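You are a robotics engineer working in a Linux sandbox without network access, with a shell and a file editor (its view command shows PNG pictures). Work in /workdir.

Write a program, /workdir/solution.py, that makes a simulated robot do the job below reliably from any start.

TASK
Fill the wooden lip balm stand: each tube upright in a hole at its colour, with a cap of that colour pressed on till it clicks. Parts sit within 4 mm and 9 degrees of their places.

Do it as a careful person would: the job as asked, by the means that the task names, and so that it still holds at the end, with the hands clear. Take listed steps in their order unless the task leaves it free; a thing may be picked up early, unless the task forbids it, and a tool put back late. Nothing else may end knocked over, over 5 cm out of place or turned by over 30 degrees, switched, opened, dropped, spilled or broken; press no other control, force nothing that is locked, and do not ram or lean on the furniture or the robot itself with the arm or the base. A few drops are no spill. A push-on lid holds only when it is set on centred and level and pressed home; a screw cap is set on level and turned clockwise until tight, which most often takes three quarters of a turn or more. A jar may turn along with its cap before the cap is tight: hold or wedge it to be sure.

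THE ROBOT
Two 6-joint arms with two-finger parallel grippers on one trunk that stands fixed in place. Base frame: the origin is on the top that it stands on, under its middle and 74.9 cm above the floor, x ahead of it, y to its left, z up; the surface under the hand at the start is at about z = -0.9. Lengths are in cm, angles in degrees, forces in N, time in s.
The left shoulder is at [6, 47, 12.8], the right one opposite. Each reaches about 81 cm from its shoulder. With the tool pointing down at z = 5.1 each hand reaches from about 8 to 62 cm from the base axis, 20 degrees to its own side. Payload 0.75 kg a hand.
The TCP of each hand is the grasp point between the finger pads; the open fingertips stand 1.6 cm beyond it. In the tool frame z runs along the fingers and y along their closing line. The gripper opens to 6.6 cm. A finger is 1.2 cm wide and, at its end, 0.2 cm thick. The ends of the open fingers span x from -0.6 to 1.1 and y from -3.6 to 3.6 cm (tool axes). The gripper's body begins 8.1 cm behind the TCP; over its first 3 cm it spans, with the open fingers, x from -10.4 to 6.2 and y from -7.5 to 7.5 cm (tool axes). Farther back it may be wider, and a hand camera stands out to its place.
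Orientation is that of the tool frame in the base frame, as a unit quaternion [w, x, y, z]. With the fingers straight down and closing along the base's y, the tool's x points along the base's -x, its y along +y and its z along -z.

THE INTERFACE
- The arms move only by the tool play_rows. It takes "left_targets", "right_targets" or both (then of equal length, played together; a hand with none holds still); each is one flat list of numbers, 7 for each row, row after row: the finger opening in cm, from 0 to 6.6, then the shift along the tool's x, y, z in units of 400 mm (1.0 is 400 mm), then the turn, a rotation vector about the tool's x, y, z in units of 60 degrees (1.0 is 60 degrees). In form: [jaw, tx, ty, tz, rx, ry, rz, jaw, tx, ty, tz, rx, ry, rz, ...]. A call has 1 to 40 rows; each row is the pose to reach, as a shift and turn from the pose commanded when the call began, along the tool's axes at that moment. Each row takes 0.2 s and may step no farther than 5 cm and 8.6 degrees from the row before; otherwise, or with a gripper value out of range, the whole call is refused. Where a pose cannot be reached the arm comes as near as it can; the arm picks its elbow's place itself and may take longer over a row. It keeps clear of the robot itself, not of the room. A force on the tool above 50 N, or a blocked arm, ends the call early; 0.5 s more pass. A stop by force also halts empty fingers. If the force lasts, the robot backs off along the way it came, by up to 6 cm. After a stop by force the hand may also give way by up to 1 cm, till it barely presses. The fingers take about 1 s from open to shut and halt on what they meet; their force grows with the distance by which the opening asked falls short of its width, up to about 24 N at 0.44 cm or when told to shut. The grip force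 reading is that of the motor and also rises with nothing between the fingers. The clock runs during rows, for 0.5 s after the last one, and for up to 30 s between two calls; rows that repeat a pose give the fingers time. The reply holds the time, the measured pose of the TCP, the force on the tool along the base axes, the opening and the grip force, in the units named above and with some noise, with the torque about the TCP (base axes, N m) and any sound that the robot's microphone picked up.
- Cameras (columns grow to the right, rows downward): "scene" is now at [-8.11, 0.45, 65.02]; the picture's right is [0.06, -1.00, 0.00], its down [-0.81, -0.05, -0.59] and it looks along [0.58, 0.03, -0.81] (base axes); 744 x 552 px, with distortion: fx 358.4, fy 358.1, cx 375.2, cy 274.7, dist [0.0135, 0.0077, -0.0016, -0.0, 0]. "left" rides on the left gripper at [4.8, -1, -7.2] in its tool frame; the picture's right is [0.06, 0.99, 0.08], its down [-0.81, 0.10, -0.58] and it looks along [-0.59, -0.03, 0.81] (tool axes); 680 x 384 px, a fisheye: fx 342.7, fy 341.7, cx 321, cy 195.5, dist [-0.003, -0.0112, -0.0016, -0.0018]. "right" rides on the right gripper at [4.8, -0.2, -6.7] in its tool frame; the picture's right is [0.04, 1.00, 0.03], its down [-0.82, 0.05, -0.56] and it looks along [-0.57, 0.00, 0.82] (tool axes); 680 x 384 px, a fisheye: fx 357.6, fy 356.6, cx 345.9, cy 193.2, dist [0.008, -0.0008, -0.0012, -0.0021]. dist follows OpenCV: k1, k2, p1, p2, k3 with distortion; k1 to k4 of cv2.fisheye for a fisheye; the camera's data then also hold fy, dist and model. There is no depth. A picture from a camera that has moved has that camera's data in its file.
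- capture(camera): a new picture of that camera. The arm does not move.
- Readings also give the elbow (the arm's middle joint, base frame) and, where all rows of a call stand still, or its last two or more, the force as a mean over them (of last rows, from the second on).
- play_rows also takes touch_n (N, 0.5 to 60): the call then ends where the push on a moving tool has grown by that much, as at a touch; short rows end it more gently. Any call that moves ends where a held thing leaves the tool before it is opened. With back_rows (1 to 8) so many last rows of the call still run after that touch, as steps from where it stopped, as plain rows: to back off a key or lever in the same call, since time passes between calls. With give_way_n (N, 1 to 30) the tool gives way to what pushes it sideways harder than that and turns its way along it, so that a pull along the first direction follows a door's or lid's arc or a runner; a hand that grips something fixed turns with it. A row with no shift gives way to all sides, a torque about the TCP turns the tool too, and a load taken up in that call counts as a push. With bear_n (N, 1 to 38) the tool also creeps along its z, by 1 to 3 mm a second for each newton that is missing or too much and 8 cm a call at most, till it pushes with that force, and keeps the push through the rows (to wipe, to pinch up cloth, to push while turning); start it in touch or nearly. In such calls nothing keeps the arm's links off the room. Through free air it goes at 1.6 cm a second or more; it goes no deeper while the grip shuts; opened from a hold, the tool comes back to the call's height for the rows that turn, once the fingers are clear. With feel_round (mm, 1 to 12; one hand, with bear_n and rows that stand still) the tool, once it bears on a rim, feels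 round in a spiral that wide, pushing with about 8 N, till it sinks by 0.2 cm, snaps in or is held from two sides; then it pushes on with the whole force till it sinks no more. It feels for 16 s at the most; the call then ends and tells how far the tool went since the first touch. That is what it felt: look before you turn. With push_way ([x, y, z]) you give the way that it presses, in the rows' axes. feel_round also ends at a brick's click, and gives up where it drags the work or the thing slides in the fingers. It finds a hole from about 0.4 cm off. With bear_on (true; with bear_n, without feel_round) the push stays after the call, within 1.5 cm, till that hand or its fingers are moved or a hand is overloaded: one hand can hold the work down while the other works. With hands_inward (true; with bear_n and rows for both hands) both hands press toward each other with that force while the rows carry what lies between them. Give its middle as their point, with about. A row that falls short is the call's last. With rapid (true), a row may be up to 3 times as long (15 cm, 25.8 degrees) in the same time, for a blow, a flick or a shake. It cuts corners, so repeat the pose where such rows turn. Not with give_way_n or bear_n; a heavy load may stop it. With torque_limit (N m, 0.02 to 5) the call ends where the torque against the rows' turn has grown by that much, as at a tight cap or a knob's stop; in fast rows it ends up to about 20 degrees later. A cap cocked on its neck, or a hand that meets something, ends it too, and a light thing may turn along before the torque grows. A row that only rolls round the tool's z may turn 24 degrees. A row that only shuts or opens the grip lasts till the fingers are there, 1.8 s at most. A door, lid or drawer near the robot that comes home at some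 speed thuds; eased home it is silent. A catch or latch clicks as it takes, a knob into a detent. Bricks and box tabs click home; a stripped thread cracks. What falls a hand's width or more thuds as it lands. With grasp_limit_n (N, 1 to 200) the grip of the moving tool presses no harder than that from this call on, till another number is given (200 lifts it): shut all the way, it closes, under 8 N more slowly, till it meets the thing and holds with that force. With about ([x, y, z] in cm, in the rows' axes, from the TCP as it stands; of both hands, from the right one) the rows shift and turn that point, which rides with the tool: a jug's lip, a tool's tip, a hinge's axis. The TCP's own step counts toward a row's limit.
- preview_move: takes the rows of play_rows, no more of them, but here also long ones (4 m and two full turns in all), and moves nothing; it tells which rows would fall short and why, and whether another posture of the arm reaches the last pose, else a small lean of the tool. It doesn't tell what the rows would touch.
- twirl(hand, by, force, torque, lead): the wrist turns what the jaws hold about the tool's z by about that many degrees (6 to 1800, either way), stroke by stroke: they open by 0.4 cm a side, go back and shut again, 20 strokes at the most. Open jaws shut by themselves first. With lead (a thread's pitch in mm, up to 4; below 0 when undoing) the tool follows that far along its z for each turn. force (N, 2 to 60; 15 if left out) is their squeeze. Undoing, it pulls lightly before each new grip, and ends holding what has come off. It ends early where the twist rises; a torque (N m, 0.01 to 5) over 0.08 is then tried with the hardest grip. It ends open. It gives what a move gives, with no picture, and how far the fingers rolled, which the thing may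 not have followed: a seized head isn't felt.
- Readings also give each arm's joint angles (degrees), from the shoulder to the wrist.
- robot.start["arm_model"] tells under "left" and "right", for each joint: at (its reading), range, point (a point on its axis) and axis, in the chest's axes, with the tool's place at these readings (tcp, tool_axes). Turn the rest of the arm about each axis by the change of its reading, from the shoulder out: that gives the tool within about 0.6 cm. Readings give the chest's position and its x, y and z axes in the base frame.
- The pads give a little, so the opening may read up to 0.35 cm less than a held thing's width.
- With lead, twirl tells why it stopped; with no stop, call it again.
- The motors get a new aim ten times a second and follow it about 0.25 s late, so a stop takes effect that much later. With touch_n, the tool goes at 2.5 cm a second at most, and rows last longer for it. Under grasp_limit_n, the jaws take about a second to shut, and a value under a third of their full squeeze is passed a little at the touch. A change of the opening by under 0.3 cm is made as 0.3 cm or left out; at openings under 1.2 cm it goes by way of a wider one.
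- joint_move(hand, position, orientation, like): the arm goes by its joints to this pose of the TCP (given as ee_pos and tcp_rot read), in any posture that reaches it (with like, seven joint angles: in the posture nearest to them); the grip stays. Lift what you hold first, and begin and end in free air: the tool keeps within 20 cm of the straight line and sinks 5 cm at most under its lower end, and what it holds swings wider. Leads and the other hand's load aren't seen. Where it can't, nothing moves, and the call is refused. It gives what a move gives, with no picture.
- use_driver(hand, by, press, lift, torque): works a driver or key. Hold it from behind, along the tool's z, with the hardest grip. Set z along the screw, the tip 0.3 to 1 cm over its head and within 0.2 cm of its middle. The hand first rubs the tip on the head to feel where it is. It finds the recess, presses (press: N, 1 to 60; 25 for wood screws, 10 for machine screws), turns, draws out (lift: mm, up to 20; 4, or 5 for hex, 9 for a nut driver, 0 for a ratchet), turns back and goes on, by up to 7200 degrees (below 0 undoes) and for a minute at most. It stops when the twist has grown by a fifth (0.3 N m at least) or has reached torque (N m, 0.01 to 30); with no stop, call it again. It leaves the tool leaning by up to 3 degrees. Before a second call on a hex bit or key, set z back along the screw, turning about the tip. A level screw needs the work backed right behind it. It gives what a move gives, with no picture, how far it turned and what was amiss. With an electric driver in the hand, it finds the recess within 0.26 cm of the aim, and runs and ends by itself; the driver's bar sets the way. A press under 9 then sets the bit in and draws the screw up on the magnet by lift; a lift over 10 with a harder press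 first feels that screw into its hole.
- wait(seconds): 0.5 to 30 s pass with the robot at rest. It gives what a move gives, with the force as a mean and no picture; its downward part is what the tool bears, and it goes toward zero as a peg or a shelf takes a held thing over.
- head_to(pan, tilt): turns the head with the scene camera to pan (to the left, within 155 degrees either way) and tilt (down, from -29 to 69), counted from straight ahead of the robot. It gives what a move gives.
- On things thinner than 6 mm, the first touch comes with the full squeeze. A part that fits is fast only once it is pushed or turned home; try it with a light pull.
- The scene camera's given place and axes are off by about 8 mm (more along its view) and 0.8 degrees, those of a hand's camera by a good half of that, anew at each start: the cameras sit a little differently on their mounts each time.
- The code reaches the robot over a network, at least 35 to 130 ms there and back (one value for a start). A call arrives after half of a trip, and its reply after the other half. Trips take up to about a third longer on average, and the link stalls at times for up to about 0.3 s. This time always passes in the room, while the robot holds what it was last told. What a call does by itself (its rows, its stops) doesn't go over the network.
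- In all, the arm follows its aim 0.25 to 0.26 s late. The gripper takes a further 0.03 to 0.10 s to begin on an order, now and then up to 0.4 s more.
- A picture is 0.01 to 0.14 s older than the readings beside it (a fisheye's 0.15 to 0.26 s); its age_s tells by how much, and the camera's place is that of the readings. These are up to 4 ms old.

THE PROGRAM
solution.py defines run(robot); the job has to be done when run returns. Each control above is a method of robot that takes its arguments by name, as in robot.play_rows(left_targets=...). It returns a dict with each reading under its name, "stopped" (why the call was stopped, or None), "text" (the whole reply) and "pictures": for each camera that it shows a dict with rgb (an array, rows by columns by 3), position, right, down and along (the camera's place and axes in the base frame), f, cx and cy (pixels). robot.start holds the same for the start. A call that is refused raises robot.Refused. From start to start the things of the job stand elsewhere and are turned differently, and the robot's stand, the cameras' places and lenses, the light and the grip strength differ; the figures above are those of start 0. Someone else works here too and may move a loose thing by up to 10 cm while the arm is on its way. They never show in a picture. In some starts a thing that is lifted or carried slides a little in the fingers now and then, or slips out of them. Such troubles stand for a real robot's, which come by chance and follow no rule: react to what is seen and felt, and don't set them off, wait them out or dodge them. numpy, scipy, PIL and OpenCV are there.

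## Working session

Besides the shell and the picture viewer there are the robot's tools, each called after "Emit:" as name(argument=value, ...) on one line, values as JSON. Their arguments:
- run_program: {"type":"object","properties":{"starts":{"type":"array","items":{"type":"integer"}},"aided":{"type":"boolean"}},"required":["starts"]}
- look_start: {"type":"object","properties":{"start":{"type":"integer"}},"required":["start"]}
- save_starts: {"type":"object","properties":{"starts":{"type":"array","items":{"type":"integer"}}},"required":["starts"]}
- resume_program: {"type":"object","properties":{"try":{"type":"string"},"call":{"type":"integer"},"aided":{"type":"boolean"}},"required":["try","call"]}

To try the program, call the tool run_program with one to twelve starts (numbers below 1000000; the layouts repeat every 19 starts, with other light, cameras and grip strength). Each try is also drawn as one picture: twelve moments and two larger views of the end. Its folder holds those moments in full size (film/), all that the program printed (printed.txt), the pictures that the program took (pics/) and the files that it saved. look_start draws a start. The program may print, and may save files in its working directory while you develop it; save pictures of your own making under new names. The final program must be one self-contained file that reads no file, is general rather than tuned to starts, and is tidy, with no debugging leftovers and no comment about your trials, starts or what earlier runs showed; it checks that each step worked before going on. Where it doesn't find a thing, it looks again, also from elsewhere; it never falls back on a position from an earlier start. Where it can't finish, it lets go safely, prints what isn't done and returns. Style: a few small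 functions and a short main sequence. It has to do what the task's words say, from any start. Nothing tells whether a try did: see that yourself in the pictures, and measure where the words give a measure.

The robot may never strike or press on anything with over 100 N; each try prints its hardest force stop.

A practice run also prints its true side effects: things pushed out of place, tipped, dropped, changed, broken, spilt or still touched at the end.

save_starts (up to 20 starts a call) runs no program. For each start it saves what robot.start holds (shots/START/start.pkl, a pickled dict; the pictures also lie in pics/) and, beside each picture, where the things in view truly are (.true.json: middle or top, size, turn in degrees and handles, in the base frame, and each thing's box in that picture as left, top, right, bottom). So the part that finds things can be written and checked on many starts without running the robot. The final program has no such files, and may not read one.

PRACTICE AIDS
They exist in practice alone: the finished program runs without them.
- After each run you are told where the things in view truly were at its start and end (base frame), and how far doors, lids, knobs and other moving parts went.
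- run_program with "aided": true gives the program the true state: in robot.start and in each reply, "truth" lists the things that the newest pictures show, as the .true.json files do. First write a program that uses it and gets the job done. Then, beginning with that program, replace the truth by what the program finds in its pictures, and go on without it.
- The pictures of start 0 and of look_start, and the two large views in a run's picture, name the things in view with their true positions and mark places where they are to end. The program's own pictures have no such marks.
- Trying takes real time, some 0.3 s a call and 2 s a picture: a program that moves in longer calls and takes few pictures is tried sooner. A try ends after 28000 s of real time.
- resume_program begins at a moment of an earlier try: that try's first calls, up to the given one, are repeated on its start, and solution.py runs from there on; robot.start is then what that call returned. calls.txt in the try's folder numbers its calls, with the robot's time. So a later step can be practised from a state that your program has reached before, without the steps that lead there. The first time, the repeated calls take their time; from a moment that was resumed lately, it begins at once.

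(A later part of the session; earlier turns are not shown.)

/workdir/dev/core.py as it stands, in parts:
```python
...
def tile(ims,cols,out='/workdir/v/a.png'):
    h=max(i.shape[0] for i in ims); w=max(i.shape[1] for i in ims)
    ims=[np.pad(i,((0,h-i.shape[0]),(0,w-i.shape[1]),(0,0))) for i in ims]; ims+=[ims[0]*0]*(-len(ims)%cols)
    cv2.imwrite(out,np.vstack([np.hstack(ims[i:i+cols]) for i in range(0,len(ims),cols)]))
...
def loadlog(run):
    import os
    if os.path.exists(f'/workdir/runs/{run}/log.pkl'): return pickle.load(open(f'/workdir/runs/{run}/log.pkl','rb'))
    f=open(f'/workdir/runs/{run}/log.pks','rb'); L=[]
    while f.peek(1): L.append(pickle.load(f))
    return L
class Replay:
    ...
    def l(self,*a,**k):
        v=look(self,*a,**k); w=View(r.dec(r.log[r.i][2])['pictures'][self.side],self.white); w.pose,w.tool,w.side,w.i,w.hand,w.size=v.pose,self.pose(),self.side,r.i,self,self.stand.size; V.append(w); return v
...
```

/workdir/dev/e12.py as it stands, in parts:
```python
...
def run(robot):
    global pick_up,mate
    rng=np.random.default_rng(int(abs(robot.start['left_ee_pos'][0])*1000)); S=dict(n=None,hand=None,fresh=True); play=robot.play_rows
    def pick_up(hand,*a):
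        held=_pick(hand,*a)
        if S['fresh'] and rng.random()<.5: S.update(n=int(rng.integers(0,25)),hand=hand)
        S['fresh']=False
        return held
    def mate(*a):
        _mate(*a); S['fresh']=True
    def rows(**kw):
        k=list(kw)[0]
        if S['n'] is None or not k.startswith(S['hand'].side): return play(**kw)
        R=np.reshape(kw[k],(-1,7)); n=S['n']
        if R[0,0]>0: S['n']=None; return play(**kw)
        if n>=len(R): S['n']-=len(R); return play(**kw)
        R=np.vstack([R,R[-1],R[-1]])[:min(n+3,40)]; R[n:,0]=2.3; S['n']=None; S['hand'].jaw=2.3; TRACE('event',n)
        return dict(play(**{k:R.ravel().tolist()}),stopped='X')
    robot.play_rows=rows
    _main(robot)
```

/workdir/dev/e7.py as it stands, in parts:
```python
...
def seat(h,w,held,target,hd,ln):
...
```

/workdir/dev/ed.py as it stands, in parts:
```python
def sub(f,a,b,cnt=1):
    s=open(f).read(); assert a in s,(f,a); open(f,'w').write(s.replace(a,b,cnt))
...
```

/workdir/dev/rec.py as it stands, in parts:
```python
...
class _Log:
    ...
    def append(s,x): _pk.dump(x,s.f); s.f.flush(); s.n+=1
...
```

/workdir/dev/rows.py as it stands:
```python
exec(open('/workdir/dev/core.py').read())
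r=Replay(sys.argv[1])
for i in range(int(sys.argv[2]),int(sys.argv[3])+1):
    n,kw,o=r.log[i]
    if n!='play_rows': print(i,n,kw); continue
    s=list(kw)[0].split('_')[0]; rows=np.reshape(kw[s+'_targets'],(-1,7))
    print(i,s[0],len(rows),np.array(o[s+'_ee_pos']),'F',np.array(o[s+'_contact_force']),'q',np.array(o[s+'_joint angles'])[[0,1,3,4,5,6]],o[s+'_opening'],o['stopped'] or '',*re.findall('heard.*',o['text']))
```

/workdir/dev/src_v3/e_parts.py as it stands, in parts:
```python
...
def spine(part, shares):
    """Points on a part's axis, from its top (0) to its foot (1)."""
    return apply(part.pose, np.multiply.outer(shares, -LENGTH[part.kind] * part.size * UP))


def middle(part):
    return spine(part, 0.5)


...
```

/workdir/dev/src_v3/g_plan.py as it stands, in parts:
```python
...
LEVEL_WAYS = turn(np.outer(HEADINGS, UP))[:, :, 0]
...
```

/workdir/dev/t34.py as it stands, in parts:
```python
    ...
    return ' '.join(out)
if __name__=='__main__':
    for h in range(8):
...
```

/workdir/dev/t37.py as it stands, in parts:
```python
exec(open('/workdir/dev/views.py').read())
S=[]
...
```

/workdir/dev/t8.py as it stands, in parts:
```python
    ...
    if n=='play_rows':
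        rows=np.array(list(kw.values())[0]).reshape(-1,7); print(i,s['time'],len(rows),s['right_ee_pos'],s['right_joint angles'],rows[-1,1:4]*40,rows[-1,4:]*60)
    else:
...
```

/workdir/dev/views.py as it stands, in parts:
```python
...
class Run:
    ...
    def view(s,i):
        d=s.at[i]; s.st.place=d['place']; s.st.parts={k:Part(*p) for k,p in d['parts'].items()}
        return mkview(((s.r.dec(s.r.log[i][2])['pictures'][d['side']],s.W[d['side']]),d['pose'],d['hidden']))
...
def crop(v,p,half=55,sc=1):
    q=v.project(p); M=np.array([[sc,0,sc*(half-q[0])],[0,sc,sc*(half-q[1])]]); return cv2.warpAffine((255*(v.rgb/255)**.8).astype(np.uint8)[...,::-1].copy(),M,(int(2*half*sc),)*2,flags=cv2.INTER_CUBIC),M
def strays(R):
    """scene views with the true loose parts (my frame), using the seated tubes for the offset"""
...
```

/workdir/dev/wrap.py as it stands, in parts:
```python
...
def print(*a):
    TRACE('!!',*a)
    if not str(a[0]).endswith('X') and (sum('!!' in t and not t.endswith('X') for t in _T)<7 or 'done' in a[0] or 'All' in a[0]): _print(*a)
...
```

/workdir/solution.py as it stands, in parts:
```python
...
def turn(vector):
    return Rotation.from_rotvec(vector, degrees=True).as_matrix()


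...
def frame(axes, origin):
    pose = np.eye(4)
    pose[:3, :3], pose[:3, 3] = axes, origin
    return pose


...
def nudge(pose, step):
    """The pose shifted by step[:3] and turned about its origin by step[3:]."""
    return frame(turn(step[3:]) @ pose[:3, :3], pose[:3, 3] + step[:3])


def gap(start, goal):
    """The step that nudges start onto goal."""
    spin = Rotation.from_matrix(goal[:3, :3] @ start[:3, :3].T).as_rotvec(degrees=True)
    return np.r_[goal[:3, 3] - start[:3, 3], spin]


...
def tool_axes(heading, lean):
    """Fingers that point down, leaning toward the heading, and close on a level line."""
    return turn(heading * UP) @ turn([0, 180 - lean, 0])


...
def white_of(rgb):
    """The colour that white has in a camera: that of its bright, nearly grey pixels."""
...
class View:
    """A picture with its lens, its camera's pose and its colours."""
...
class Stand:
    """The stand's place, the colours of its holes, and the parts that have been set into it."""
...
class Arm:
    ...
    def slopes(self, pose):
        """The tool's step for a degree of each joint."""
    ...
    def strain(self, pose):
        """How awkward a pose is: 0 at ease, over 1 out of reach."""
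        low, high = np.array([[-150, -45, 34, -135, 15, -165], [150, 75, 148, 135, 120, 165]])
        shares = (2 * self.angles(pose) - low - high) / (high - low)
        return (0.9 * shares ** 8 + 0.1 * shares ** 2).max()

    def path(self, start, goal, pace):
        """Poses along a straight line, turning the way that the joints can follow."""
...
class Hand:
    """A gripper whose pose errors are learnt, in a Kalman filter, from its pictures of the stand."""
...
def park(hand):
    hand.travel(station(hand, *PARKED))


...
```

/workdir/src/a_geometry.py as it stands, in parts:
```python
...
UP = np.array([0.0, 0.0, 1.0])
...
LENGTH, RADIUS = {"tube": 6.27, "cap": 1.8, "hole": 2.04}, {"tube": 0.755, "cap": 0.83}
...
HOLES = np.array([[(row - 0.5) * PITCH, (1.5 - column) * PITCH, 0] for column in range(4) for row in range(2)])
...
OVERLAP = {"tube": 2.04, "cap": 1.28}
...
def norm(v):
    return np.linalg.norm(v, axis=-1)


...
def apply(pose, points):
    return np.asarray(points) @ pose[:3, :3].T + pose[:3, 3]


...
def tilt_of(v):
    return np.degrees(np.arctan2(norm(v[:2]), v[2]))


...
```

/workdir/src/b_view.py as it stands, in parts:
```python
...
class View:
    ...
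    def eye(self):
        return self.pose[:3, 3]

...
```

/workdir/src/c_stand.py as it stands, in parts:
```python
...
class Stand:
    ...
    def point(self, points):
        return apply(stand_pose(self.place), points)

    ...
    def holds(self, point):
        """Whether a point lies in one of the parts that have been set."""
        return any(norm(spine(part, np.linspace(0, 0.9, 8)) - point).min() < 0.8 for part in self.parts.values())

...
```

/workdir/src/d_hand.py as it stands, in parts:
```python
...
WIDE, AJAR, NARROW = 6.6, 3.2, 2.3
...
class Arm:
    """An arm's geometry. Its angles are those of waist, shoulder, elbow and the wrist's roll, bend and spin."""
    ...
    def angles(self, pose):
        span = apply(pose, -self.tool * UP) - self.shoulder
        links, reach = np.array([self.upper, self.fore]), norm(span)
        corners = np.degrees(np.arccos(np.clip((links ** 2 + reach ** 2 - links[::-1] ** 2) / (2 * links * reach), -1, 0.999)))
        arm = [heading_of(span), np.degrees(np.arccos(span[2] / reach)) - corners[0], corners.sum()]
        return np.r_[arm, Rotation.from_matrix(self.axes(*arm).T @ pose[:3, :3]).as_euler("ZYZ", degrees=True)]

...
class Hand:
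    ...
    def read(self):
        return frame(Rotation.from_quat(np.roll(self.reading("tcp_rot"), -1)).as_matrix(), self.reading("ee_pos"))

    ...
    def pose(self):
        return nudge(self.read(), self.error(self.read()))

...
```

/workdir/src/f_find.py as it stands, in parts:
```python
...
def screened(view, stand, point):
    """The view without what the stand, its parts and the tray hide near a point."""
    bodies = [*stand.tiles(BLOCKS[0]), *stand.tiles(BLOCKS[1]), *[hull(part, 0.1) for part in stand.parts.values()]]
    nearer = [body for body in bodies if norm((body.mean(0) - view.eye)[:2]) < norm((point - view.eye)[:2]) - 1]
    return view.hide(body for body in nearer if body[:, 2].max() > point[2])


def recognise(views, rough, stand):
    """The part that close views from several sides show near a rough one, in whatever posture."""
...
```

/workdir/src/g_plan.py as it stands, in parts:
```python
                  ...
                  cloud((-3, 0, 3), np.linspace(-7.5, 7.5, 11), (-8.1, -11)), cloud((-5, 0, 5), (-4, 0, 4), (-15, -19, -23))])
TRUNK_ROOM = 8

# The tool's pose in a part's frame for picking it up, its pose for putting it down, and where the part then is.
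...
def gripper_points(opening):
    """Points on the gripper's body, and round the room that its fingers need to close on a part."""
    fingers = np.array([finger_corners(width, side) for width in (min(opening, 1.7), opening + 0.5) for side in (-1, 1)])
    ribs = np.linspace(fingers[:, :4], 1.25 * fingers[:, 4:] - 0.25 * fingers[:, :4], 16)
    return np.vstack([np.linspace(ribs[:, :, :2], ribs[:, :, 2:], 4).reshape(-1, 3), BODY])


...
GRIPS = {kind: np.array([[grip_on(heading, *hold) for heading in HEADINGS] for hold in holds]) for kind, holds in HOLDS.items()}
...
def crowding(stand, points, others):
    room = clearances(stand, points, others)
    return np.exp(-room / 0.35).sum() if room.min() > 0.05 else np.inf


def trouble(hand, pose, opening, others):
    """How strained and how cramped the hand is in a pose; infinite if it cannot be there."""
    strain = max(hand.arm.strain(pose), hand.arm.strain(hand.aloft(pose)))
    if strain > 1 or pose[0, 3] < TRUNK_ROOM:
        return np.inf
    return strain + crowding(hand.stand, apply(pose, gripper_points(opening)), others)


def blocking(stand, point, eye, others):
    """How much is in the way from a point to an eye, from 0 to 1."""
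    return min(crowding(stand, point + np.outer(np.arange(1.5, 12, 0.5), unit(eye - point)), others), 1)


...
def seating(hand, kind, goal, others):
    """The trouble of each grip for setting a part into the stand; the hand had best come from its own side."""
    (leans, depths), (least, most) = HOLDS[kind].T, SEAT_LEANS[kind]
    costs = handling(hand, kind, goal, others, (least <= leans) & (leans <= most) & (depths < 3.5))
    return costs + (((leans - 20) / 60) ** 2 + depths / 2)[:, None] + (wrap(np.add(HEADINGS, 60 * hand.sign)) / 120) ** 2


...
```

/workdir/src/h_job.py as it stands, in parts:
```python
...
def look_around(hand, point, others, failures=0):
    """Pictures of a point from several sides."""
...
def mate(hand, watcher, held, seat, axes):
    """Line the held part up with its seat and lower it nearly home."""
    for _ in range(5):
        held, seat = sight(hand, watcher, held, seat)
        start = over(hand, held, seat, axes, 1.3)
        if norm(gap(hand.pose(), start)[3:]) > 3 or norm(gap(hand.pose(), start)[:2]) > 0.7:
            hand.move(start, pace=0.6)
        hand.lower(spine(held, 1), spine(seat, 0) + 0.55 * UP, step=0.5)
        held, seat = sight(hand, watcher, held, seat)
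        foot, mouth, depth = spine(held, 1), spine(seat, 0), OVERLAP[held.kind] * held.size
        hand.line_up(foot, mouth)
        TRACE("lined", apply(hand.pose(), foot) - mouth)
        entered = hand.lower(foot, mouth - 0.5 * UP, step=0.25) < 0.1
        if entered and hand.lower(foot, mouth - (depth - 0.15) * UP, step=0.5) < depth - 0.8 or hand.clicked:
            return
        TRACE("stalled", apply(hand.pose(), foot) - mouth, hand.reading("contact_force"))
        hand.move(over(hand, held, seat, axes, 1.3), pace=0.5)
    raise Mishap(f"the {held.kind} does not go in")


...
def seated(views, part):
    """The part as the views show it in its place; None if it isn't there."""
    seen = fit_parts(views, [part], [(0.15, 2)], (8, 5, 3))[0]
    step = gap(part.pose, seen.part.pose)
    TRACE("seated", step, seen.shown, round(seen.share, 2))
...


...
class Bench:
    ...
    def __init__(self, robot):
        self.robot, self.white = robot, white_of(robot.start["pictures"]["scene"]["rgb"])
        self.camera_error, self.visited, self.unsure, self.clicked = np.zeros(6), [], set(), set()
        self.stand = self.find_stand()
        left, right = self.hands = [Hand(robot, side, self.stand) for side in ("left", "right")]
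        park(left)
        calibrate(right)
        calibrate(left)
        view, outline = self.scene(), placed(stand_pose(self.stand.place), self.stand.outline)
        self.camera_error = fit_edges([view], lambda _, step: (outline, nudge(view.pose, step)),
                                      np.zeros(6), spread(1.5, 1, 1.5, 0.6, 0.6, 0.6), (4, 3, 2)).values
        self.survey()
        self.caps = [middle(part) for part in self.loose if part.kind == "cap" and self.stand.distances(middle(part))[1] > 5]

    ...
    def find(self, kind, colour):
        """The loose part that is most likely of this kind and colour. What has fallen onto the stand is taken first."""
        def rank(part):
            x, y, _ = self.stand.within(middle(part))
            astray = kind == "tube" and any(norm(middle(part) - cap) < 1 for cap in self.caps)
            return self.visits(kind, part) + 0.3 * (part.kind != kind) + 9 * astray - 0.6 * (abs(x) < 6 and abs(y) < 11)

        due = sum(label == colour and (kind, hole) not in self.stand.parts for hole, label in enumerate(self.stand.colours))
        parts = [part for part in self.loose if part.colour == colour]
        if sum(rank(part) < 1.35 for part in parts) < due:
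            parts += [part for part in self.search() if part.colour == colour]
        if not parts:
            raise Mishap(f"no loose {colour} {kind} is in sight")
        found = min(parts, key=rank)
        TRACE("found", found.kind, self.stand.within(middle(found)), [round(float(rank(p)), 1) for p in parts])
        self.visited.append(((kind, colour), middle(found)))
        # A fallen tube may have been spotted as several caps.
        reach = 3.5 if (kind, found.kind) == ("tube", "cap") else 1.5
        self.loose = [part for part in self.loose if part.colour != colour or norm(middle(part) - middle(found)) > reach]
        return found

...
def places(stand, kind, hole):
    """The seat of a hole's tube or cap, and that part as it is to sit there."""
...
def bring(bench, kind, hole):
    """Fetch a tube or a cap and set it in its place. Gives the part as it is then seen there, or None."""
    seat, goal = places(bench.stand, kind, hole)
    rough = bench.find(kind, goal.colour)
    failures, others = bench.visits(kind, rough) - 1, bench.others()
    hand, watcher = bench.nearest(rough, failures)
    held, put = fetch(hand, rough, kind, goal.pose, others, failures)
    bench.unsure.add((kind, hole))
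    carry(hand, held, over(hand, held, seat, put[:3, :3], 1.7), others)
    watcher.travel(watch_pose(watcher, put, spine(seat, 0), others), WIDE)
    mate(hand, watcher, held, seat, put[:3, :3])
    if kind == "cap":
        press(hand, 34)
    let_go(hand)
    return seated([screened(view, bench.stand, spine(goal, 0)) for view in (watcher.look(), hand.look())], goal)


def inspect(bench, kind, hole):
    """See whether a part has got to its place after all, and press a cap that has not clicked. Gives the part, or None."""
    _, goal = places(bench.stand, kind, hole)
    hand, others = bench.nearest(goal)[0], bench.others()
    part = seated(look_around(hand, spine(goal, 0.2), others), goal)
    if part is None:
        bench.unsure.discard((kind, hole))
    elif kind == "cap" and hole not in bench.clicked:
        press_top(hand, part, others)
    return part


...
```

```bash
cd /workdir && cat > dev/t38.py <<'EOF'
exec(open('/workdir/dev/views.py').read())
R=Run('015_start96'); ims=[]
for i in (529,530,547,548,565,566,586,587):
    v=R.view(i); ims.append(crop(v,R.st.point(HOLES[5])+2*UP,110,1.5)[0])
R=Run('015_start101')
for d in R.V:
    if 1484<=d['i']<=1492: v=R.view(d['i']); ims.append(crop(v,R.st.point(HOLES[7])+4*UP,55,3)[0])
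tile(ims,4)
R=Run('015_start97')
for i in (1379,1385,1399): print(R.r.log[i][2]['text'][:330].replace('\n',' | '))
R=Run('015_start100')
for i in (1289,1290,1291,1297): print(R.r.log[i][2]['text'][:430].replace('\n',' | '), R.r.log[i][2].get('right_joint angles'),R.r.log[i][2].get('right_ee_pos'))
EOF
python3 dev/t38.py; python3 dev/rows.py 015_start97 1378 1400
```

```text
time: 2392.2 | left_ee_pos: [27.04, 28.32, 25.29] | left_tcp_rot: [0.096, 0.381, 0.917, -0.069] | left_contact_force: [0.2, -0.1, 0.2] | left_wrist_torque: [0.0, -0.01, 0.0] | left_opening: 6.6 | left_finger_force: 0.1 | left_joint angles: [38.3, -23.0, 0.0, 109.3, 4.6, 81.0, -7.1] | left_elbow: [1.12, 50.9, 42.71] | right_ee_pos: [23.72, -39.14,
time: 2396.8 | left_ee_pos: [27.04, 28.32, 25.29] | left_tcp_rot: [0.096, 0.381, 0.917, -0.069] | left_contact_force: [0.0, 0.5, 0.3] | left_wrist_torque: [0.05, 0.0, 0.0] | left_opening: 6.6 | left_finger_force: 0.0 | left_joint angles: [38.3, -23.0, 0.0, 109.3, 4.6, 81.0, -7.1] | left_elbow: [1.12, 50.9, 42.71] | right_ee_pos: [23.74, -39.13, 5
time: 2408.4 | left_ee_pos: [27.04, 28.32, 25.29] | left_tcp_rot: [0.096, 0.381, 0.917, -0.069] | left_contact_force: [0.4, 0.3, -0.1] | left_wrist_torque: [0.02, 0.01, -0.04] | left_opening: 6.6 | left_finger_force: 0.2 | left_joint angles: [38.3, -23.0, 0.0, 109.3, 4.6, 81.0, -7.1] | left_elbow: [1.12, 50.9, 42.71] | right_ee_pos: [23.74, -39.1
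time: 2226.0 | left_ee_pos: [29.13, 33.63, 25.05] | left_tcp_rot: [0.066, 0.373, 0.925, -0.023] | left_contact_force: [-0.2, 1.3, -1.1] | left_wrist_torque: [-0.01, -0.05, -0.03] | left_opening: 6.6 | left_finger_force: 0.1 | left_joint angles: [28.8, -22.4, 0.0, 108.5, 1.7, 86.1, -15.2] | left_elbow: [0.81, 49.9, 42.79] | right_ee_pos: [21.27, -45.05, 5.72] | right_tcp_rot: [-0.046, 0.938, -0.325, -0.111] | right_contact_force: [0.4, -0.7, 1.0] | ri [-3.7, -21.2, 0.0, 147.6, 9.3, 64.8, -150.3] [21.27, -45.05, 5.72]
taken None None
time: 2232.6 | left_ee_pos: [29.13, 33.63, 25.05] | left_tcp_rot: [0.066, 0.373, 0.925, -0.023] | left_contact_force: [-0.6, 0.9, -0.1] | left_wrist_torque: [0.02, -0.03, -0.03] | left_opening: 6.6 | left_finger_force: 0.0 | left_joint angles: [28.8, -22.4, 0.0, 108.5, 1.7, 86.1, -15.2] | left_elbow: [0.81, 49.9, 42.79] | right_ee_pos: [16.41, -41.87, 10.0] | right_tcp_rot: [-0.233, -0.198, 0.951, -0.043] | right_contact_force: [0.1, -1.0, 2.2] | rig [24.5, -20.7, 0.0, 141.3, 1.0, 86.9, 0.6] [16.41, -41.87, 10.0]
time: 2250.4 | left_ee_pos: [29.21, 33.47, 24.72] | left_tcp_rot: [0.06, 0.374, 0.925, -0.023] | left_contact_force: [-0.5, -0.8, -0.5] | left_wrist_torque: [-0.05, 0.04, 0.0] | left_opening: 6.6 | left_finger_force: 0.0 | left_joint angles: [28.9, -21.7, 0.0, 108.5, 1.8, 86.1, -15.2] | left_elbow: [1.1, 49.7, 42.9] | right_ee_pos: [16.4, -41.81, 9.93] | right_tcp_rot: [-0.236, -0.194, 0.951, -0.041] | right_contact_force: [0.2, -0.4, 0.5] | right_wr [24.2, -20.4, 0.0, 141.2, 1.3, 86.9, 0.8] [16.4, -41.81, 9.93]
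1378 r 3 [ 24.49 -35.89  15.67] F [-0.7 -0.7 -0.1] q [ 35.2 -24.9 128.3  -4.7  77.9 115.5] 3.2 
1379 r 22 [ 23.72 -39.14   5.36] F [ 0.5 -1.   1. ] q [-24.2 -11.5 157.1  53.7  64.   32.9] 3.2 
1380 capture {'camera': 'right'}
1381 r 1 [ 23.74 -39.13   5.32] F [0.3 0.  2.4] q [-24.2 -11.3 157.2  53.7  63.9  32.7] 3.2 
1382 r 1 [ 23.74 -39.13   5.31] F [-0.7  0.1  1.2] q [-24.2 -11.2 157.2  53.7  63.9  32.7] 3.2 
1383 r 1 [ 23.74 -39.13   5.31] F [ 0.2 -0.8  0.9] q [-24.2 -11.2 157.2  53.7  63.9  32.7] 3.2 
1384 r 1 [ 23.74 -39.13   5.31] F [0.1 0.1 0.2] q [-24.2 -11.2 157.2  53.7  63.9  32.7] 3.2 
1385 r 1 [ 23.74 -39.13   5.31] F [0.7 0.  1.9] q [-24.2 -11.2 157.2  53.7  63.9  32.7] 3.2 
1386 r 1 [ 23.74 -39.13   5.31] F [ 0.3 -0.8  0.8] q [-24.2 -11.2 157.2  53.7  63.9  32.7] 3.2 
1387 r 1 [ 23.74 -39.13   5.31] F [ 1.  -0.6  1.6] q [-24.2 -11.2 157.2  53.7  63.9  32.7] 3.2 
1388 r 1 [ 23.74 -39.13   5.31] F [ 1.  -0.2  0.7] q [-24.2 -11.2 157.2  53.7  63.9  32.7] 3.2 
1389 r 1 [ 23.74 -39.13   5.31] F [-0.2 -0.2  0.9] q [-24.2 -11.2 157.2  53.7  63.9  32.7] 3.2 
1390 r 1 [ 23.74 -39.13   5.31] F [ 0.7 -1.1  0.3] q [-24.2 -11.2 157.2  53.7  63.9  32.7] 3.2 
1391 r 1 [ 23.74 -39.13   5.31] F [-0.1 -0.6  1.1] q [-24.2 -11.2 157.2  53.7  63.9  32.7] 3.2 
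1392 r 1 [ 23.74 -39.13   5.31] F [ 1.3 -1.1  1.3] q [-24.2 -11.2 157.2  53.7  63.9  32.7] 3.2 
1393 r 1 [ 23.74 -39.13   5.31] F [ 0.7 -1.1  1.5] q [-24.2 -11.2 157.2  53.7  63.9  32.7] 3.2 
1394 r 1 [ 23.74 -39.13   5.31] F [0.  0.2 0.8] q [-24.2 -11.2 157.2  53.7  63.9  32.7] 3.2 
1395 r 1 [ 23.74 -39.13   5.31] F [0.4 0.5 1. ] q [-24.2 -11.2 157.2  53.7  63.9  32.7] 3.2 
1396 r 1 [ 23.74 -39.13   5.31] F [0.3 1.4 0.8] q [-24.2 -11.2 157.2  53.7  63.9  32.7] 3.2 
1397 r 1 [ 23.74 -39.13   5.31] F [ 0.9 -0.3  0.2] q [-24.2 -11.2 157.2  53.7  63.9  32.7] 3.2 
1398 r 1 [ 23.74 -39.13   5.31] F [ 0.  -0.7  0.8] q [-24.2 -11.2 157.2  53.7  63.9  32.7] 3.2 
1399 r 1 [ 23.74 -39.13   5.31] F [ 0.7 -1.1  1.6] q [-24.2 -11.2 157.2  53.7  63.9  32.7] 3.2 
1400 r 1 [ 23.74 -39.13   5.31] F [1.5 0.3 1.7] q [-24.2 -11.2 157.2  53.7  63.9  32.7] 3.2 
```

View /workdir/v/a.png

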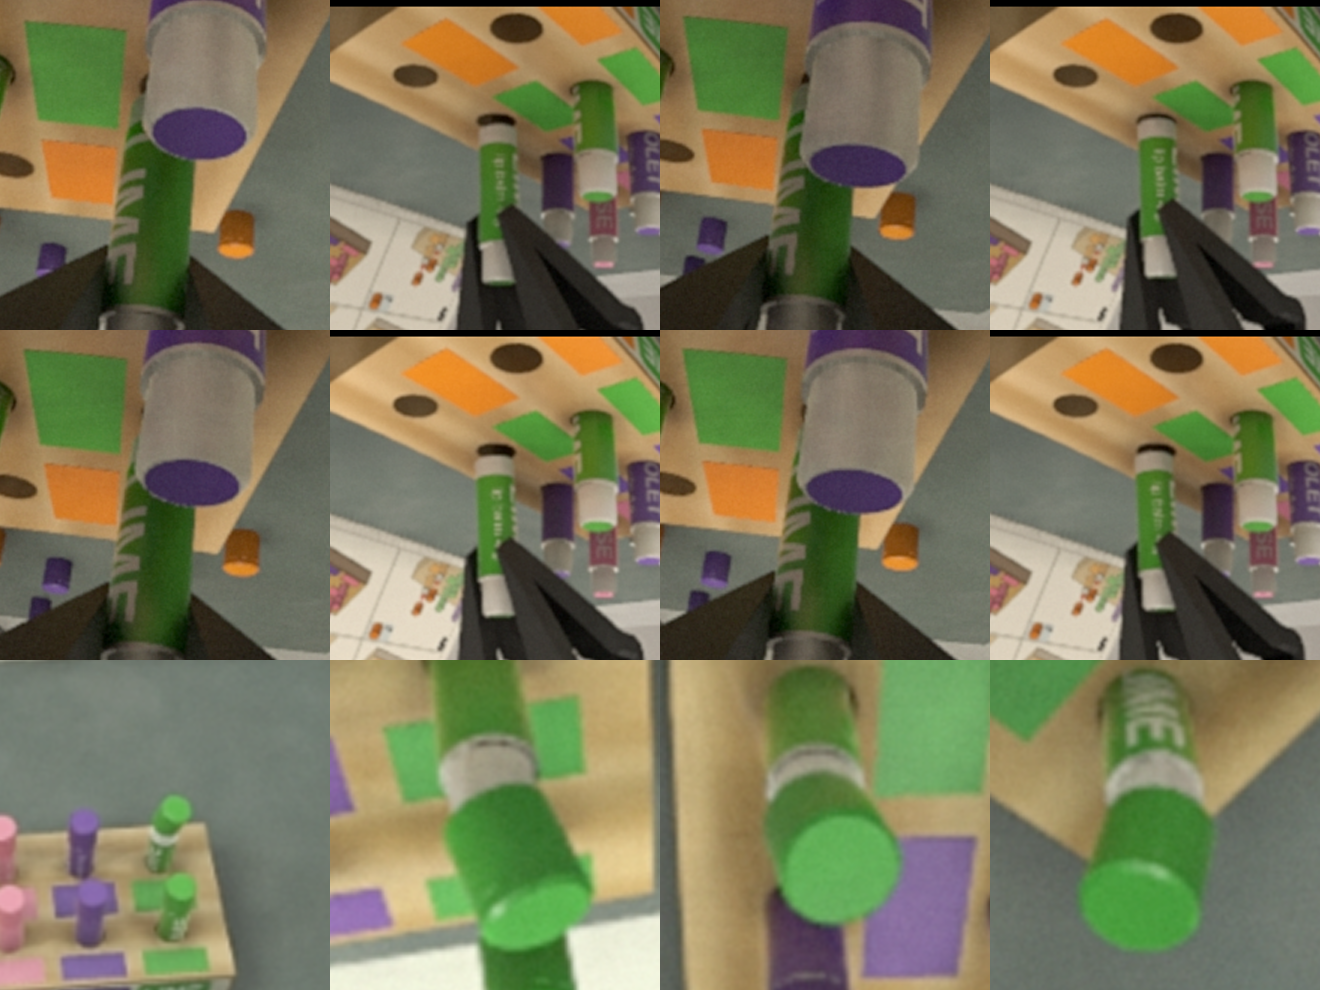

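```bash
cd /workdir && grep -h -A1 -B3 "press 6" runs/015_start96/trace.txt | grep -A1 seated | head; grep -h -B1 "press 6" runs/015_start99/trace.txt | grep seated;  python3 - <<'EOF'
exec(open('/workdir/dev/core.py').read())
r=Replay('015_start97'); m=r.start['arm_model']['right']; print(m['range'],m['at']); print(np.array(m['point']))
EOF
cat > dev/e13.py <<'EOF'

import pickle
def run(robot):
    p=robot.start['pictures']['scene']; st=Stand(View(p,white_of(p['rgb']))); rng=np.random.default_rng(0); out=[]
    H=[Hand(robot,s,st) for s in ('left','right')]
    for h in H: park(h)
    while len(out)<1500:
        h=H[len(out)%5>0]; pose=frame(tool_axes(rng.uniform(-180,180),rng.uniform(-45,55))@turn([rng.normal(0,8),0,0]),[rng.uniform(6,30),h.sign*rng.uniform(-8,58),rng.choice([.8,2.5,6,15.5])])
        if h.arm.strain(pose)>1.2: continue
        o=nudge(h.aim,h.arm.slopes(h.aim)@h.slack); P=h.arm.path(o,pose,3); P=P[::-3][::-1]; rows=[]
        for q in P:
            a,b=gap(o,q).reshape(2,3)@o[:3,:3]; rows+=[6.6,*(a/40).tolist(),*(b/60).tolist()]
        try: t=robot.preview_move(**{h.side+'_targets':rows})['text']
        except robot.Refused as e: t='REF '+str(e)
        out.append((h.side,pose,len(P),t))
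    pickle.dump(out,open('prev.pkl','wb')); pickle.dump({k:v for k,v in robot.start.items() if k!='pictures'},open('st.pkl','wb'))
def TRACE(*a): pass
EOF
cat src/*.py dev/e13.py > solution.py
```

```text
1058 seated [-0.02  0.15 -0.02 -0.04 -0.09  0.  ] [0.88 0.82] 0.81
--
--
1212 seated [-0.08  0.07 -0.06 -0.12  0.24 -0.  ] [1.   0.78] 0.85
--
--
1491 seated [ 0.02 -0.07 -0.05  0.09 -0.1   0.  ] [1.   0.84] 0.88
--
--
1538 seated [-0.03  0.02  0.03 -0.11  0.06 -0.  ] [1.   1.   0.86] 0.92
1361 seated [ 0.04  0.04  0.01 -0.17 -0.33  0.  ] [1.   0.98 1.  ] 0.96
[[-175.0, 175.0], [-104.0, 70.0], [0.0, 0.0], [2.0, 178.0], [-175.0, 175.0], [-105.0, 126.0], [-175.0, 175.0]] [49.79, 3.95, 0.0, 77.5, -0.09, 99.73, 49.34]
[[  6.   -47.    -4.8 ]
 [  6.   -47.     0.  ]
 [  6.   -47.     0.  ]
 [ 11.17 -40.88  29.52]
 [ 23.94 -25.78  32.5 ]
 [ 30.32 -18.23  33.98]
 [ 30.2  -18.4   23.51]]
```

Emit:
run_program(starts=[0], aided=true)

```text
start 0: the program ran to its end; ended at 151 s after 1502 calls; force stops 0; side effects: none; picture: runs/016_start0/film.png
truly, at the start (base frame, cm): rose balm tube middle [28.1, 17.1, 3.5], turned 14.0 degrees; rose balm tube middle [32.7, 27.3, 3.5], turned 150.0 degrees; violet balm tube middle [27.5, 21.8, 3.5], turned 28.0 degrees; violet balm tube middle [26.9, 26.6, 3.5], turned 140.0 degrees; lime balm tube middle [33.8, 17.8, 3.5], turned 111.0 degrees; lime balm tube middle [33.2, 22.5, 3.5], turned -63.0 degrees; mango balm tube middle [26.3, 31.4, 3.5], turned -19.0 degrees; mango balm tube middle [32.1, 32.1, 3.5], turned 175.0 degrees; balm cap middle [42.5, -11.2, 0.9], turned 94.0 degrees; balm cap middle [27.8, -20.5, 0.9], turned -136.0 degrees; balm cap middle [39.8, -24.9, 0.9], turned 77.0 degrees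; balm cap middle [39.2, -18.3, 0.9], turned -162.0 degrees; balm cap middle [37.9, -33.8, 0.9], turned 51.0 degrees; balm cap middle [41.0, -29.2, 0.9], turned 141.0 degrees; balm cap middle [34.4, -25.7, 0.9], turned -36.0 degrees; balm cap middle [26.0, -11.7, 0.9], turned -66.0 degrees
truly, at the end (base frame, cm): rose balm tube middle [28.1, 17.1, 3.5], turned 14.0 degrees; rose balm tube middle [32.7, 27.3, 3.5], turned 150.0 degrees; violet balm tube middle [27.5, 21.8, 3.5], turned 28.0 degrees; violet balm tube middle [26.9, 26.6, 3.5], turned 140.0 degrees; lime balm tube middle [33.8, 17.8, 3.5], turned 111.0 degrees; lime balm tube middle [33.2, 22.5, 3.5], turned -63.0 degrees; mango balm tube middle [26.3, 31.4, 3.5], turned -19.0 degrees; mango balm tube middle [32.1, 32.1, 3.5], turned 175.0 degrees; balm cap middle [42.5, -11.2, 0.9], turned 94.0 degrees; balm cap middle [27.8, -20.5, 0.9], turned -136.0 degrees; balm cap middle [39.8, -24.9, 0.9], turned 77.0 degrees; balm cap middle [39.2, -18.3, 0.9], turned -162.0 degrees; balm cap middle [37.9, -33.8, 0.9], turned 51.0 degrees; balm cap middle [41.0, -29.2, 0.9], turned 141.0 degrees; balm cap middle [34.4, -25.7, 0.9], turned -36.0 degrees; balm cap middle [26.0, -11.7, 0.9], turned -66.0 degrees
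```

```bash
cd /workdir && python3 - <<'EOF'
exec(open('/workdir/dev/core.py').read())
import collections
D=pickle.load(open('runs/016_start0/prev.pkl','rb'))
C=collections.defaultdict(list)
for d in D: C[re.sub(r'-?\d+\.?\d*(, )?','',d[3])].append(d[3])
for k,v in sorted(C.items(),key=lambda x:-len(x[1]))[:14]: print(len(v),v[0][:420])
print(len(C))
EOF
```

```text
1224 every row is in reach
79 right hand would fall short: row 8, 9, 10 (row 8: the arm would meet the robot's body; short by 1.1 cm and 5.0 degrees; no clear posture reaches the last pose from here)
74 right hand would fall short: row 4 (row 4: the arm would meet the robot's body; short by 5.2 cm and 6.0 degrees; no clear posture reaches the last pose from here; it does with the tool turned by [6.0, 27.0, -12.0] degrees about the base axes)
47 right hand would fall short: row 11 (row 11: joint 6 at its end (1 is at the shoulder); short by 0.5 cm and 32.0 degrees; another posture of the arm reaches the last pose)
23 left hand would fall short: row 4 (row 4: the arm would meet the robot's body; short by 0.9 cm and 1.0 degrees; no clear posture reaches the last pose from here; it does with the tool turned by [2.0, 13.0, 7.0] degrees about the base axes)
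22 left hand would fall short: row 7, 8 (row 7: the arm would meet the robot's body; short by 2.3 cm and 9.0 degrees; no clear posture reaches the last pose from here)
20 left hand would fall short: row 12, 13, 14, 15 (row 12: joint 6 at its end (1 is at the shoulder); short by 0.5 cm and 64.0 degrees; another posture of the arm reaches the last pose)
6 right hand would fall short: row 11 (row 11: the arm would meet the robot's body; short by 4.5 cm and 330.0 degrees; another posture of the arm reaches the last pose)
2 right hand would fall short: row 11, 12 (row 11: joint 6 at its end (1 is at the shoulder); short by 0.6 cm and 45.0 degrees; no clear posture reaches the last pose from here; it does with the tool turned by [11.0, 25.0, -11.0] degrees about the base axes)
1 left hand would fall short: row 10, 11, 12, 13, 14 (row 10: joint 6 at its end (1 is at the shoulder); short by 0.6 cm and 65.0 degrees; no clear posture reaches the last pose from here)
1 left hand would fall short: row 5 (row 5: the arm would meet the robot's body; short by 5.4 cm and 12.0 degrees; another posture of the arm reaches the last pose)
1 right hand would fall short: row 12, 13, 14, 15, 16, 17 (row 12: joint 6 at its end (1 is at the shoulder); short by 0.6 cm and 62.0 degrees; no clear posture reaches the last pose from here)
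12
```

```bash
cd /workdir && cat > dev/t39.py <<'EOF'
exec(open('/workdir/dev/core.py').read())
D=pickle.load(open('runs/016_start0/prev.pkl','rb')); S=pickle.load(open('runs/016_start0/st.pkl','rb')); A={s:Arm(S,s) for s in('left','right')}
print(A['right'].shoulder,A['right'].upper,A['right'].fore,A['right'].tool)
X=[]
for s,P,n,t in D:
    if 'joint 6' in t or 'another posture' in t: continue
    rows=[int(x) for x in re.findall(r'\d+',t.split('(')[0])]; bad=n in rows
    a=A[s]; q=a.angles(P); B=apply(P,gripper_points(WIDE)); w=apply(P,-a.tool*UP)
    X.append((bad,len(rows)>0,norm((B-a.shoulder)[:,:2]).min(),norm((w-a.shoulder)[:2]),norm(w-a.shoulder),q[2],q[1],norm(B[:,:2]).min(),P[2,3],abs(P[1,3]),P[0,3],a.strain(P)))
X=np.array(X); names='bad any dcol wcol wdist elbow shoulder dtrunk z y x strain'.split()
def sc(i,j,m):
    im=np.full((330,330,3),255,np.uint8); x,y=X[m,i],X[m,j]
    for a,b,c,d in zip(x,y,X[m,0],X[m,1]): cv2.circle(im,(int(5+320*(a-x.min())/np.ptp(x)),int(325-305*(b-y.min())/np.ptp(y))),2,(0,0,255) if c else (0,200,255) if d else (0,160,0),-1)
    cv2.putText(im,f'{names[i]} {x.min():.0f}..{x.max():.0f} / {names[j]} {y.min():.0f}..{y.max():.0f}',(3,12),0,.45,(0,0,0)); cv2.rectangle(im,(0,0),(329,329),(0,0,0)); return im
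if __name__=='__main__':
    m=(X[:,2]<22)&(X[:,9]>24); k=(X[:,7]<22)&(X[:,9]<24)
    tile([sc(2,5,m),sc(2,3,m),sc(2,8,m),sc(3,8,m),sc(7,8,k),sc(7,10,k),sc(9,10,X[:,0]>-1),sc(5,8,m)],4)
    n=0
    for i,(nm,kw,o) in enumerate(loadlog('015_start97')):
        if nm=='play_rows':
            R=np.reshape(list(kw.values())[0],(-1,7))
            if len(R)>1 and norm(np.diff(R[:,4:],axis=0)).max()>1: n+=1
    print('wraps',n)
EOF
python3 dev/t39.py
```

```text
[  6.02 -46.99  12.8 ] 30.587921327720192 29.99771230267935 19.97465894651961
wraps 6
```

View /workdir/v/a.png

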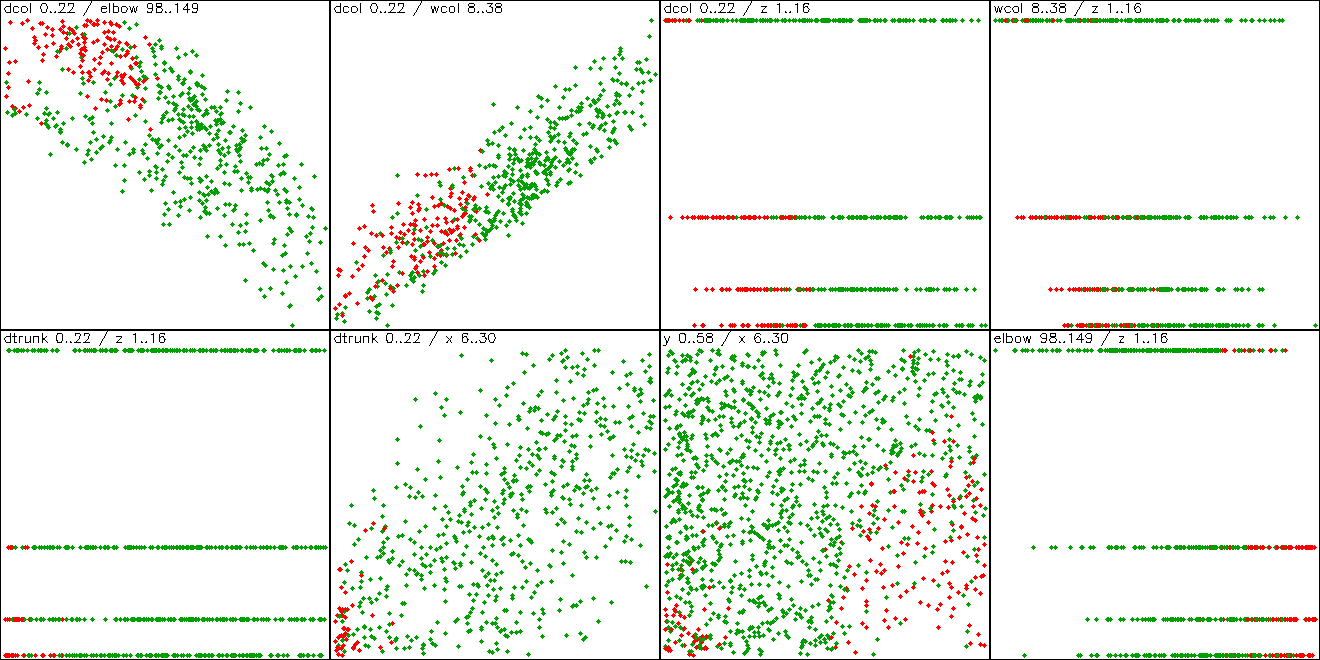

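```bash
cd /workdir && cp -r src dev/src_v4 && cat > /tmp/p5.py <<'EOF'
exec(open('dev/ed.py').read())
g='src/g_plan.py'; h='src/h_job.py'
sub(g,'TRUNK_ROOM = 8\n','# The room that the gripper has to leave round the trunk\'s axis and round its own shoulder\'s.\nTRUNK_ROOM, SHOULDER_ROOM = 5.5, 10.8\n')
sub(g,'''    if strain > 1 or pose[0, 3] < TRUNK_ROOM:
        return np.inf
    return strain + crowding(hand.stand, apply(pose, gripper_points(opening)), others)''','''    points = apply(pose, gripper_points(opening))
    room = min(norm(points[:, :2]).min() - TRUNK_ROOM, norm((points - hand.arm.shoulder)[:, :2]).min() - SHOULDER_ROOM)
    return np.inf if strain > 1 or room < 0 else strain + np.exp(-room) + crowding(hand.stand, points, others)''')
sub(g,'''the hand had best come from its own side."""''','''the hand had best come from its own side and see the seat."""''')
sub(g,'''    return costs + (((leans - 20)''','''    seat, usable = apply(goal, (OVERLAP[kind] - LENGTH[kind]) * UP), costs < np.inf
    costs[usable] += [2 * blocking(hand.stand, seat, eye[:3, 3] + 2.4 * UP, others) for eye in goal @ GRIPS[kind][usable] @ hand.mount]
    return costs + (((leans - 20)''')
sub('src/c_stand.py','np.linspace(0, 0.9, 8)','np.linspace(0.1, 0.9, 8)')
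sub(h,'''    """Line the held part up with its seat and lower it nearly home."""
    for _ in range(5):''','''    """Line the held part up with its seat and lower it nearly home. If it keeps catching on the rim, aim a little aside."""
    for aside in [0, 0, *0.13 * LEVEL_WAYS[[0, 8, 16, 4, 12, 20]]]:''')
sub(h,'foot, mouth, depth = spine(held, 1), spine(seat, 0), OVERLAP','foot, mouth, depth = spine(held, 1), spine(seat, 0) + aside, OVERLAP')
sub(h,'self.camera_error, self.visited, self.unsure, self.clicked = np.zeros(6), [], set(), set()','self.camera_error, self.visited, self.fallen, self.unsure, self.clicked = np.zeros(6), [], [], set(), set()')
sub(h,'parts = [part for part in self.loose if part.colour == colour]\n        if sum','parts = [part for part in self.fallen + self.loose if part.colour == colour]\n        if sum')
sub(h,'''    bench.unsure.add((kind, hole))
''','''    bench.unsure.add((kind, hole))
    bench.fallen = [part for part in bench.fallen if norm(middle(part) - middle(rough)) > 3]
''')
sub(h,'''    part = seated(look_around(hand, spine(goal, 0.2), others), goal)
    if part is None:
        bench.unsure.discard((kind, hole))
''','''    views = look_around(hand, spine(goal, 0.2), others)
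    part = seated(views, goal)
    if part is None:
        bench.unsure.discard((kind, hole))
        with suppress(Mishap):
            bench.fallen.append(recognise(views, goal, bench.stand))
''')
EOF
python3 /tmp/p5.py && cat > dev/t40.py <<'EOF'
exec(open('/workdir/dev/views.py').read())
# every failed inspect: what would recognise make of its views?
for dd in sorted(glob.glob(f'/workdir/runs/{sys.argv[1]}_start*/views.pkl')):
    run=dd.split('/')[-2]; R=Run(run); L=[l.split() for l in open(f'/workdir/runs/{run}/trace.txt')]; out=[]
    for a,b,c in zip(L,L[1:],L[2:]):
        if a[1]=='=====' and c[1]=='seated' and float(c[-1])<=.6:
            V=[R.view(d['i']) for d in R.V if int(b[0])<d['i']<=int(c[0])]; st=R.st; goal=places(st,a[2],int(a[3]))[1]; V=[screened(v,st,spine(goal,.2)) for v in V]
            T=[t['p'] for d,f in strays(R) if d['i']==int(b[0]) for t in f if t['kind']==a[2]] if st.parts else []
            near=min([norm((t-middle(goal))[:2]) for t in T],default=99)
            try: p=recognise(V,goal,st); out.append(f"{a[2][0]}{near:.0f}:{p.kind} tilt{tilt_of(p.pose[:3,2]):.0f} err{min([norm(t-middle(p)) for t in T],default=99):.1f}")
            except Mishap as m: out.append(f"{a[2][0]}{near:.0f}:-")
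    print(run,*out,sep=' | ')
EOF
python3 dev/t40.py 015
```

```text
015_start100 | t1:tube tilt90 err0.1 | c15:- | c3:cap tilt2 err0.2 | c15:- | c38:-
015_start101 | t99:- | t8:- | t16:- | t18:- | t7:- | c4:- | c16:- | c12:- | c2:cap tilt1 err0.1 | c0:cap tilt14 err0.2
015_start102 | t21:- | t11:- | c17:- | c15:- | c13:- | c14:-
015_start95 | t99:- | t16:- | t10:- | t6:tube tilt0 err0.1 | c9:- | c14:- | c11:-
015_start96 | t11:- | t16:- | t21:- | t21:- | t24:- | c20:- | c16:-
015_start97 | t99:- | t4:tube tilt0 err0.0 | t2:tube tilt91 err0.0 | t7:cap tilt91 err1.4 | c18:- | c4:- | c30:-
015_start98 | t99:- | t11:- | t16:- | t10:- | c25:- | c9:- | c12:- | c11:-
015_start99 | t99:- | t19:- | t2:tube tilt91 err0.1 | c20:- | c23:-
```

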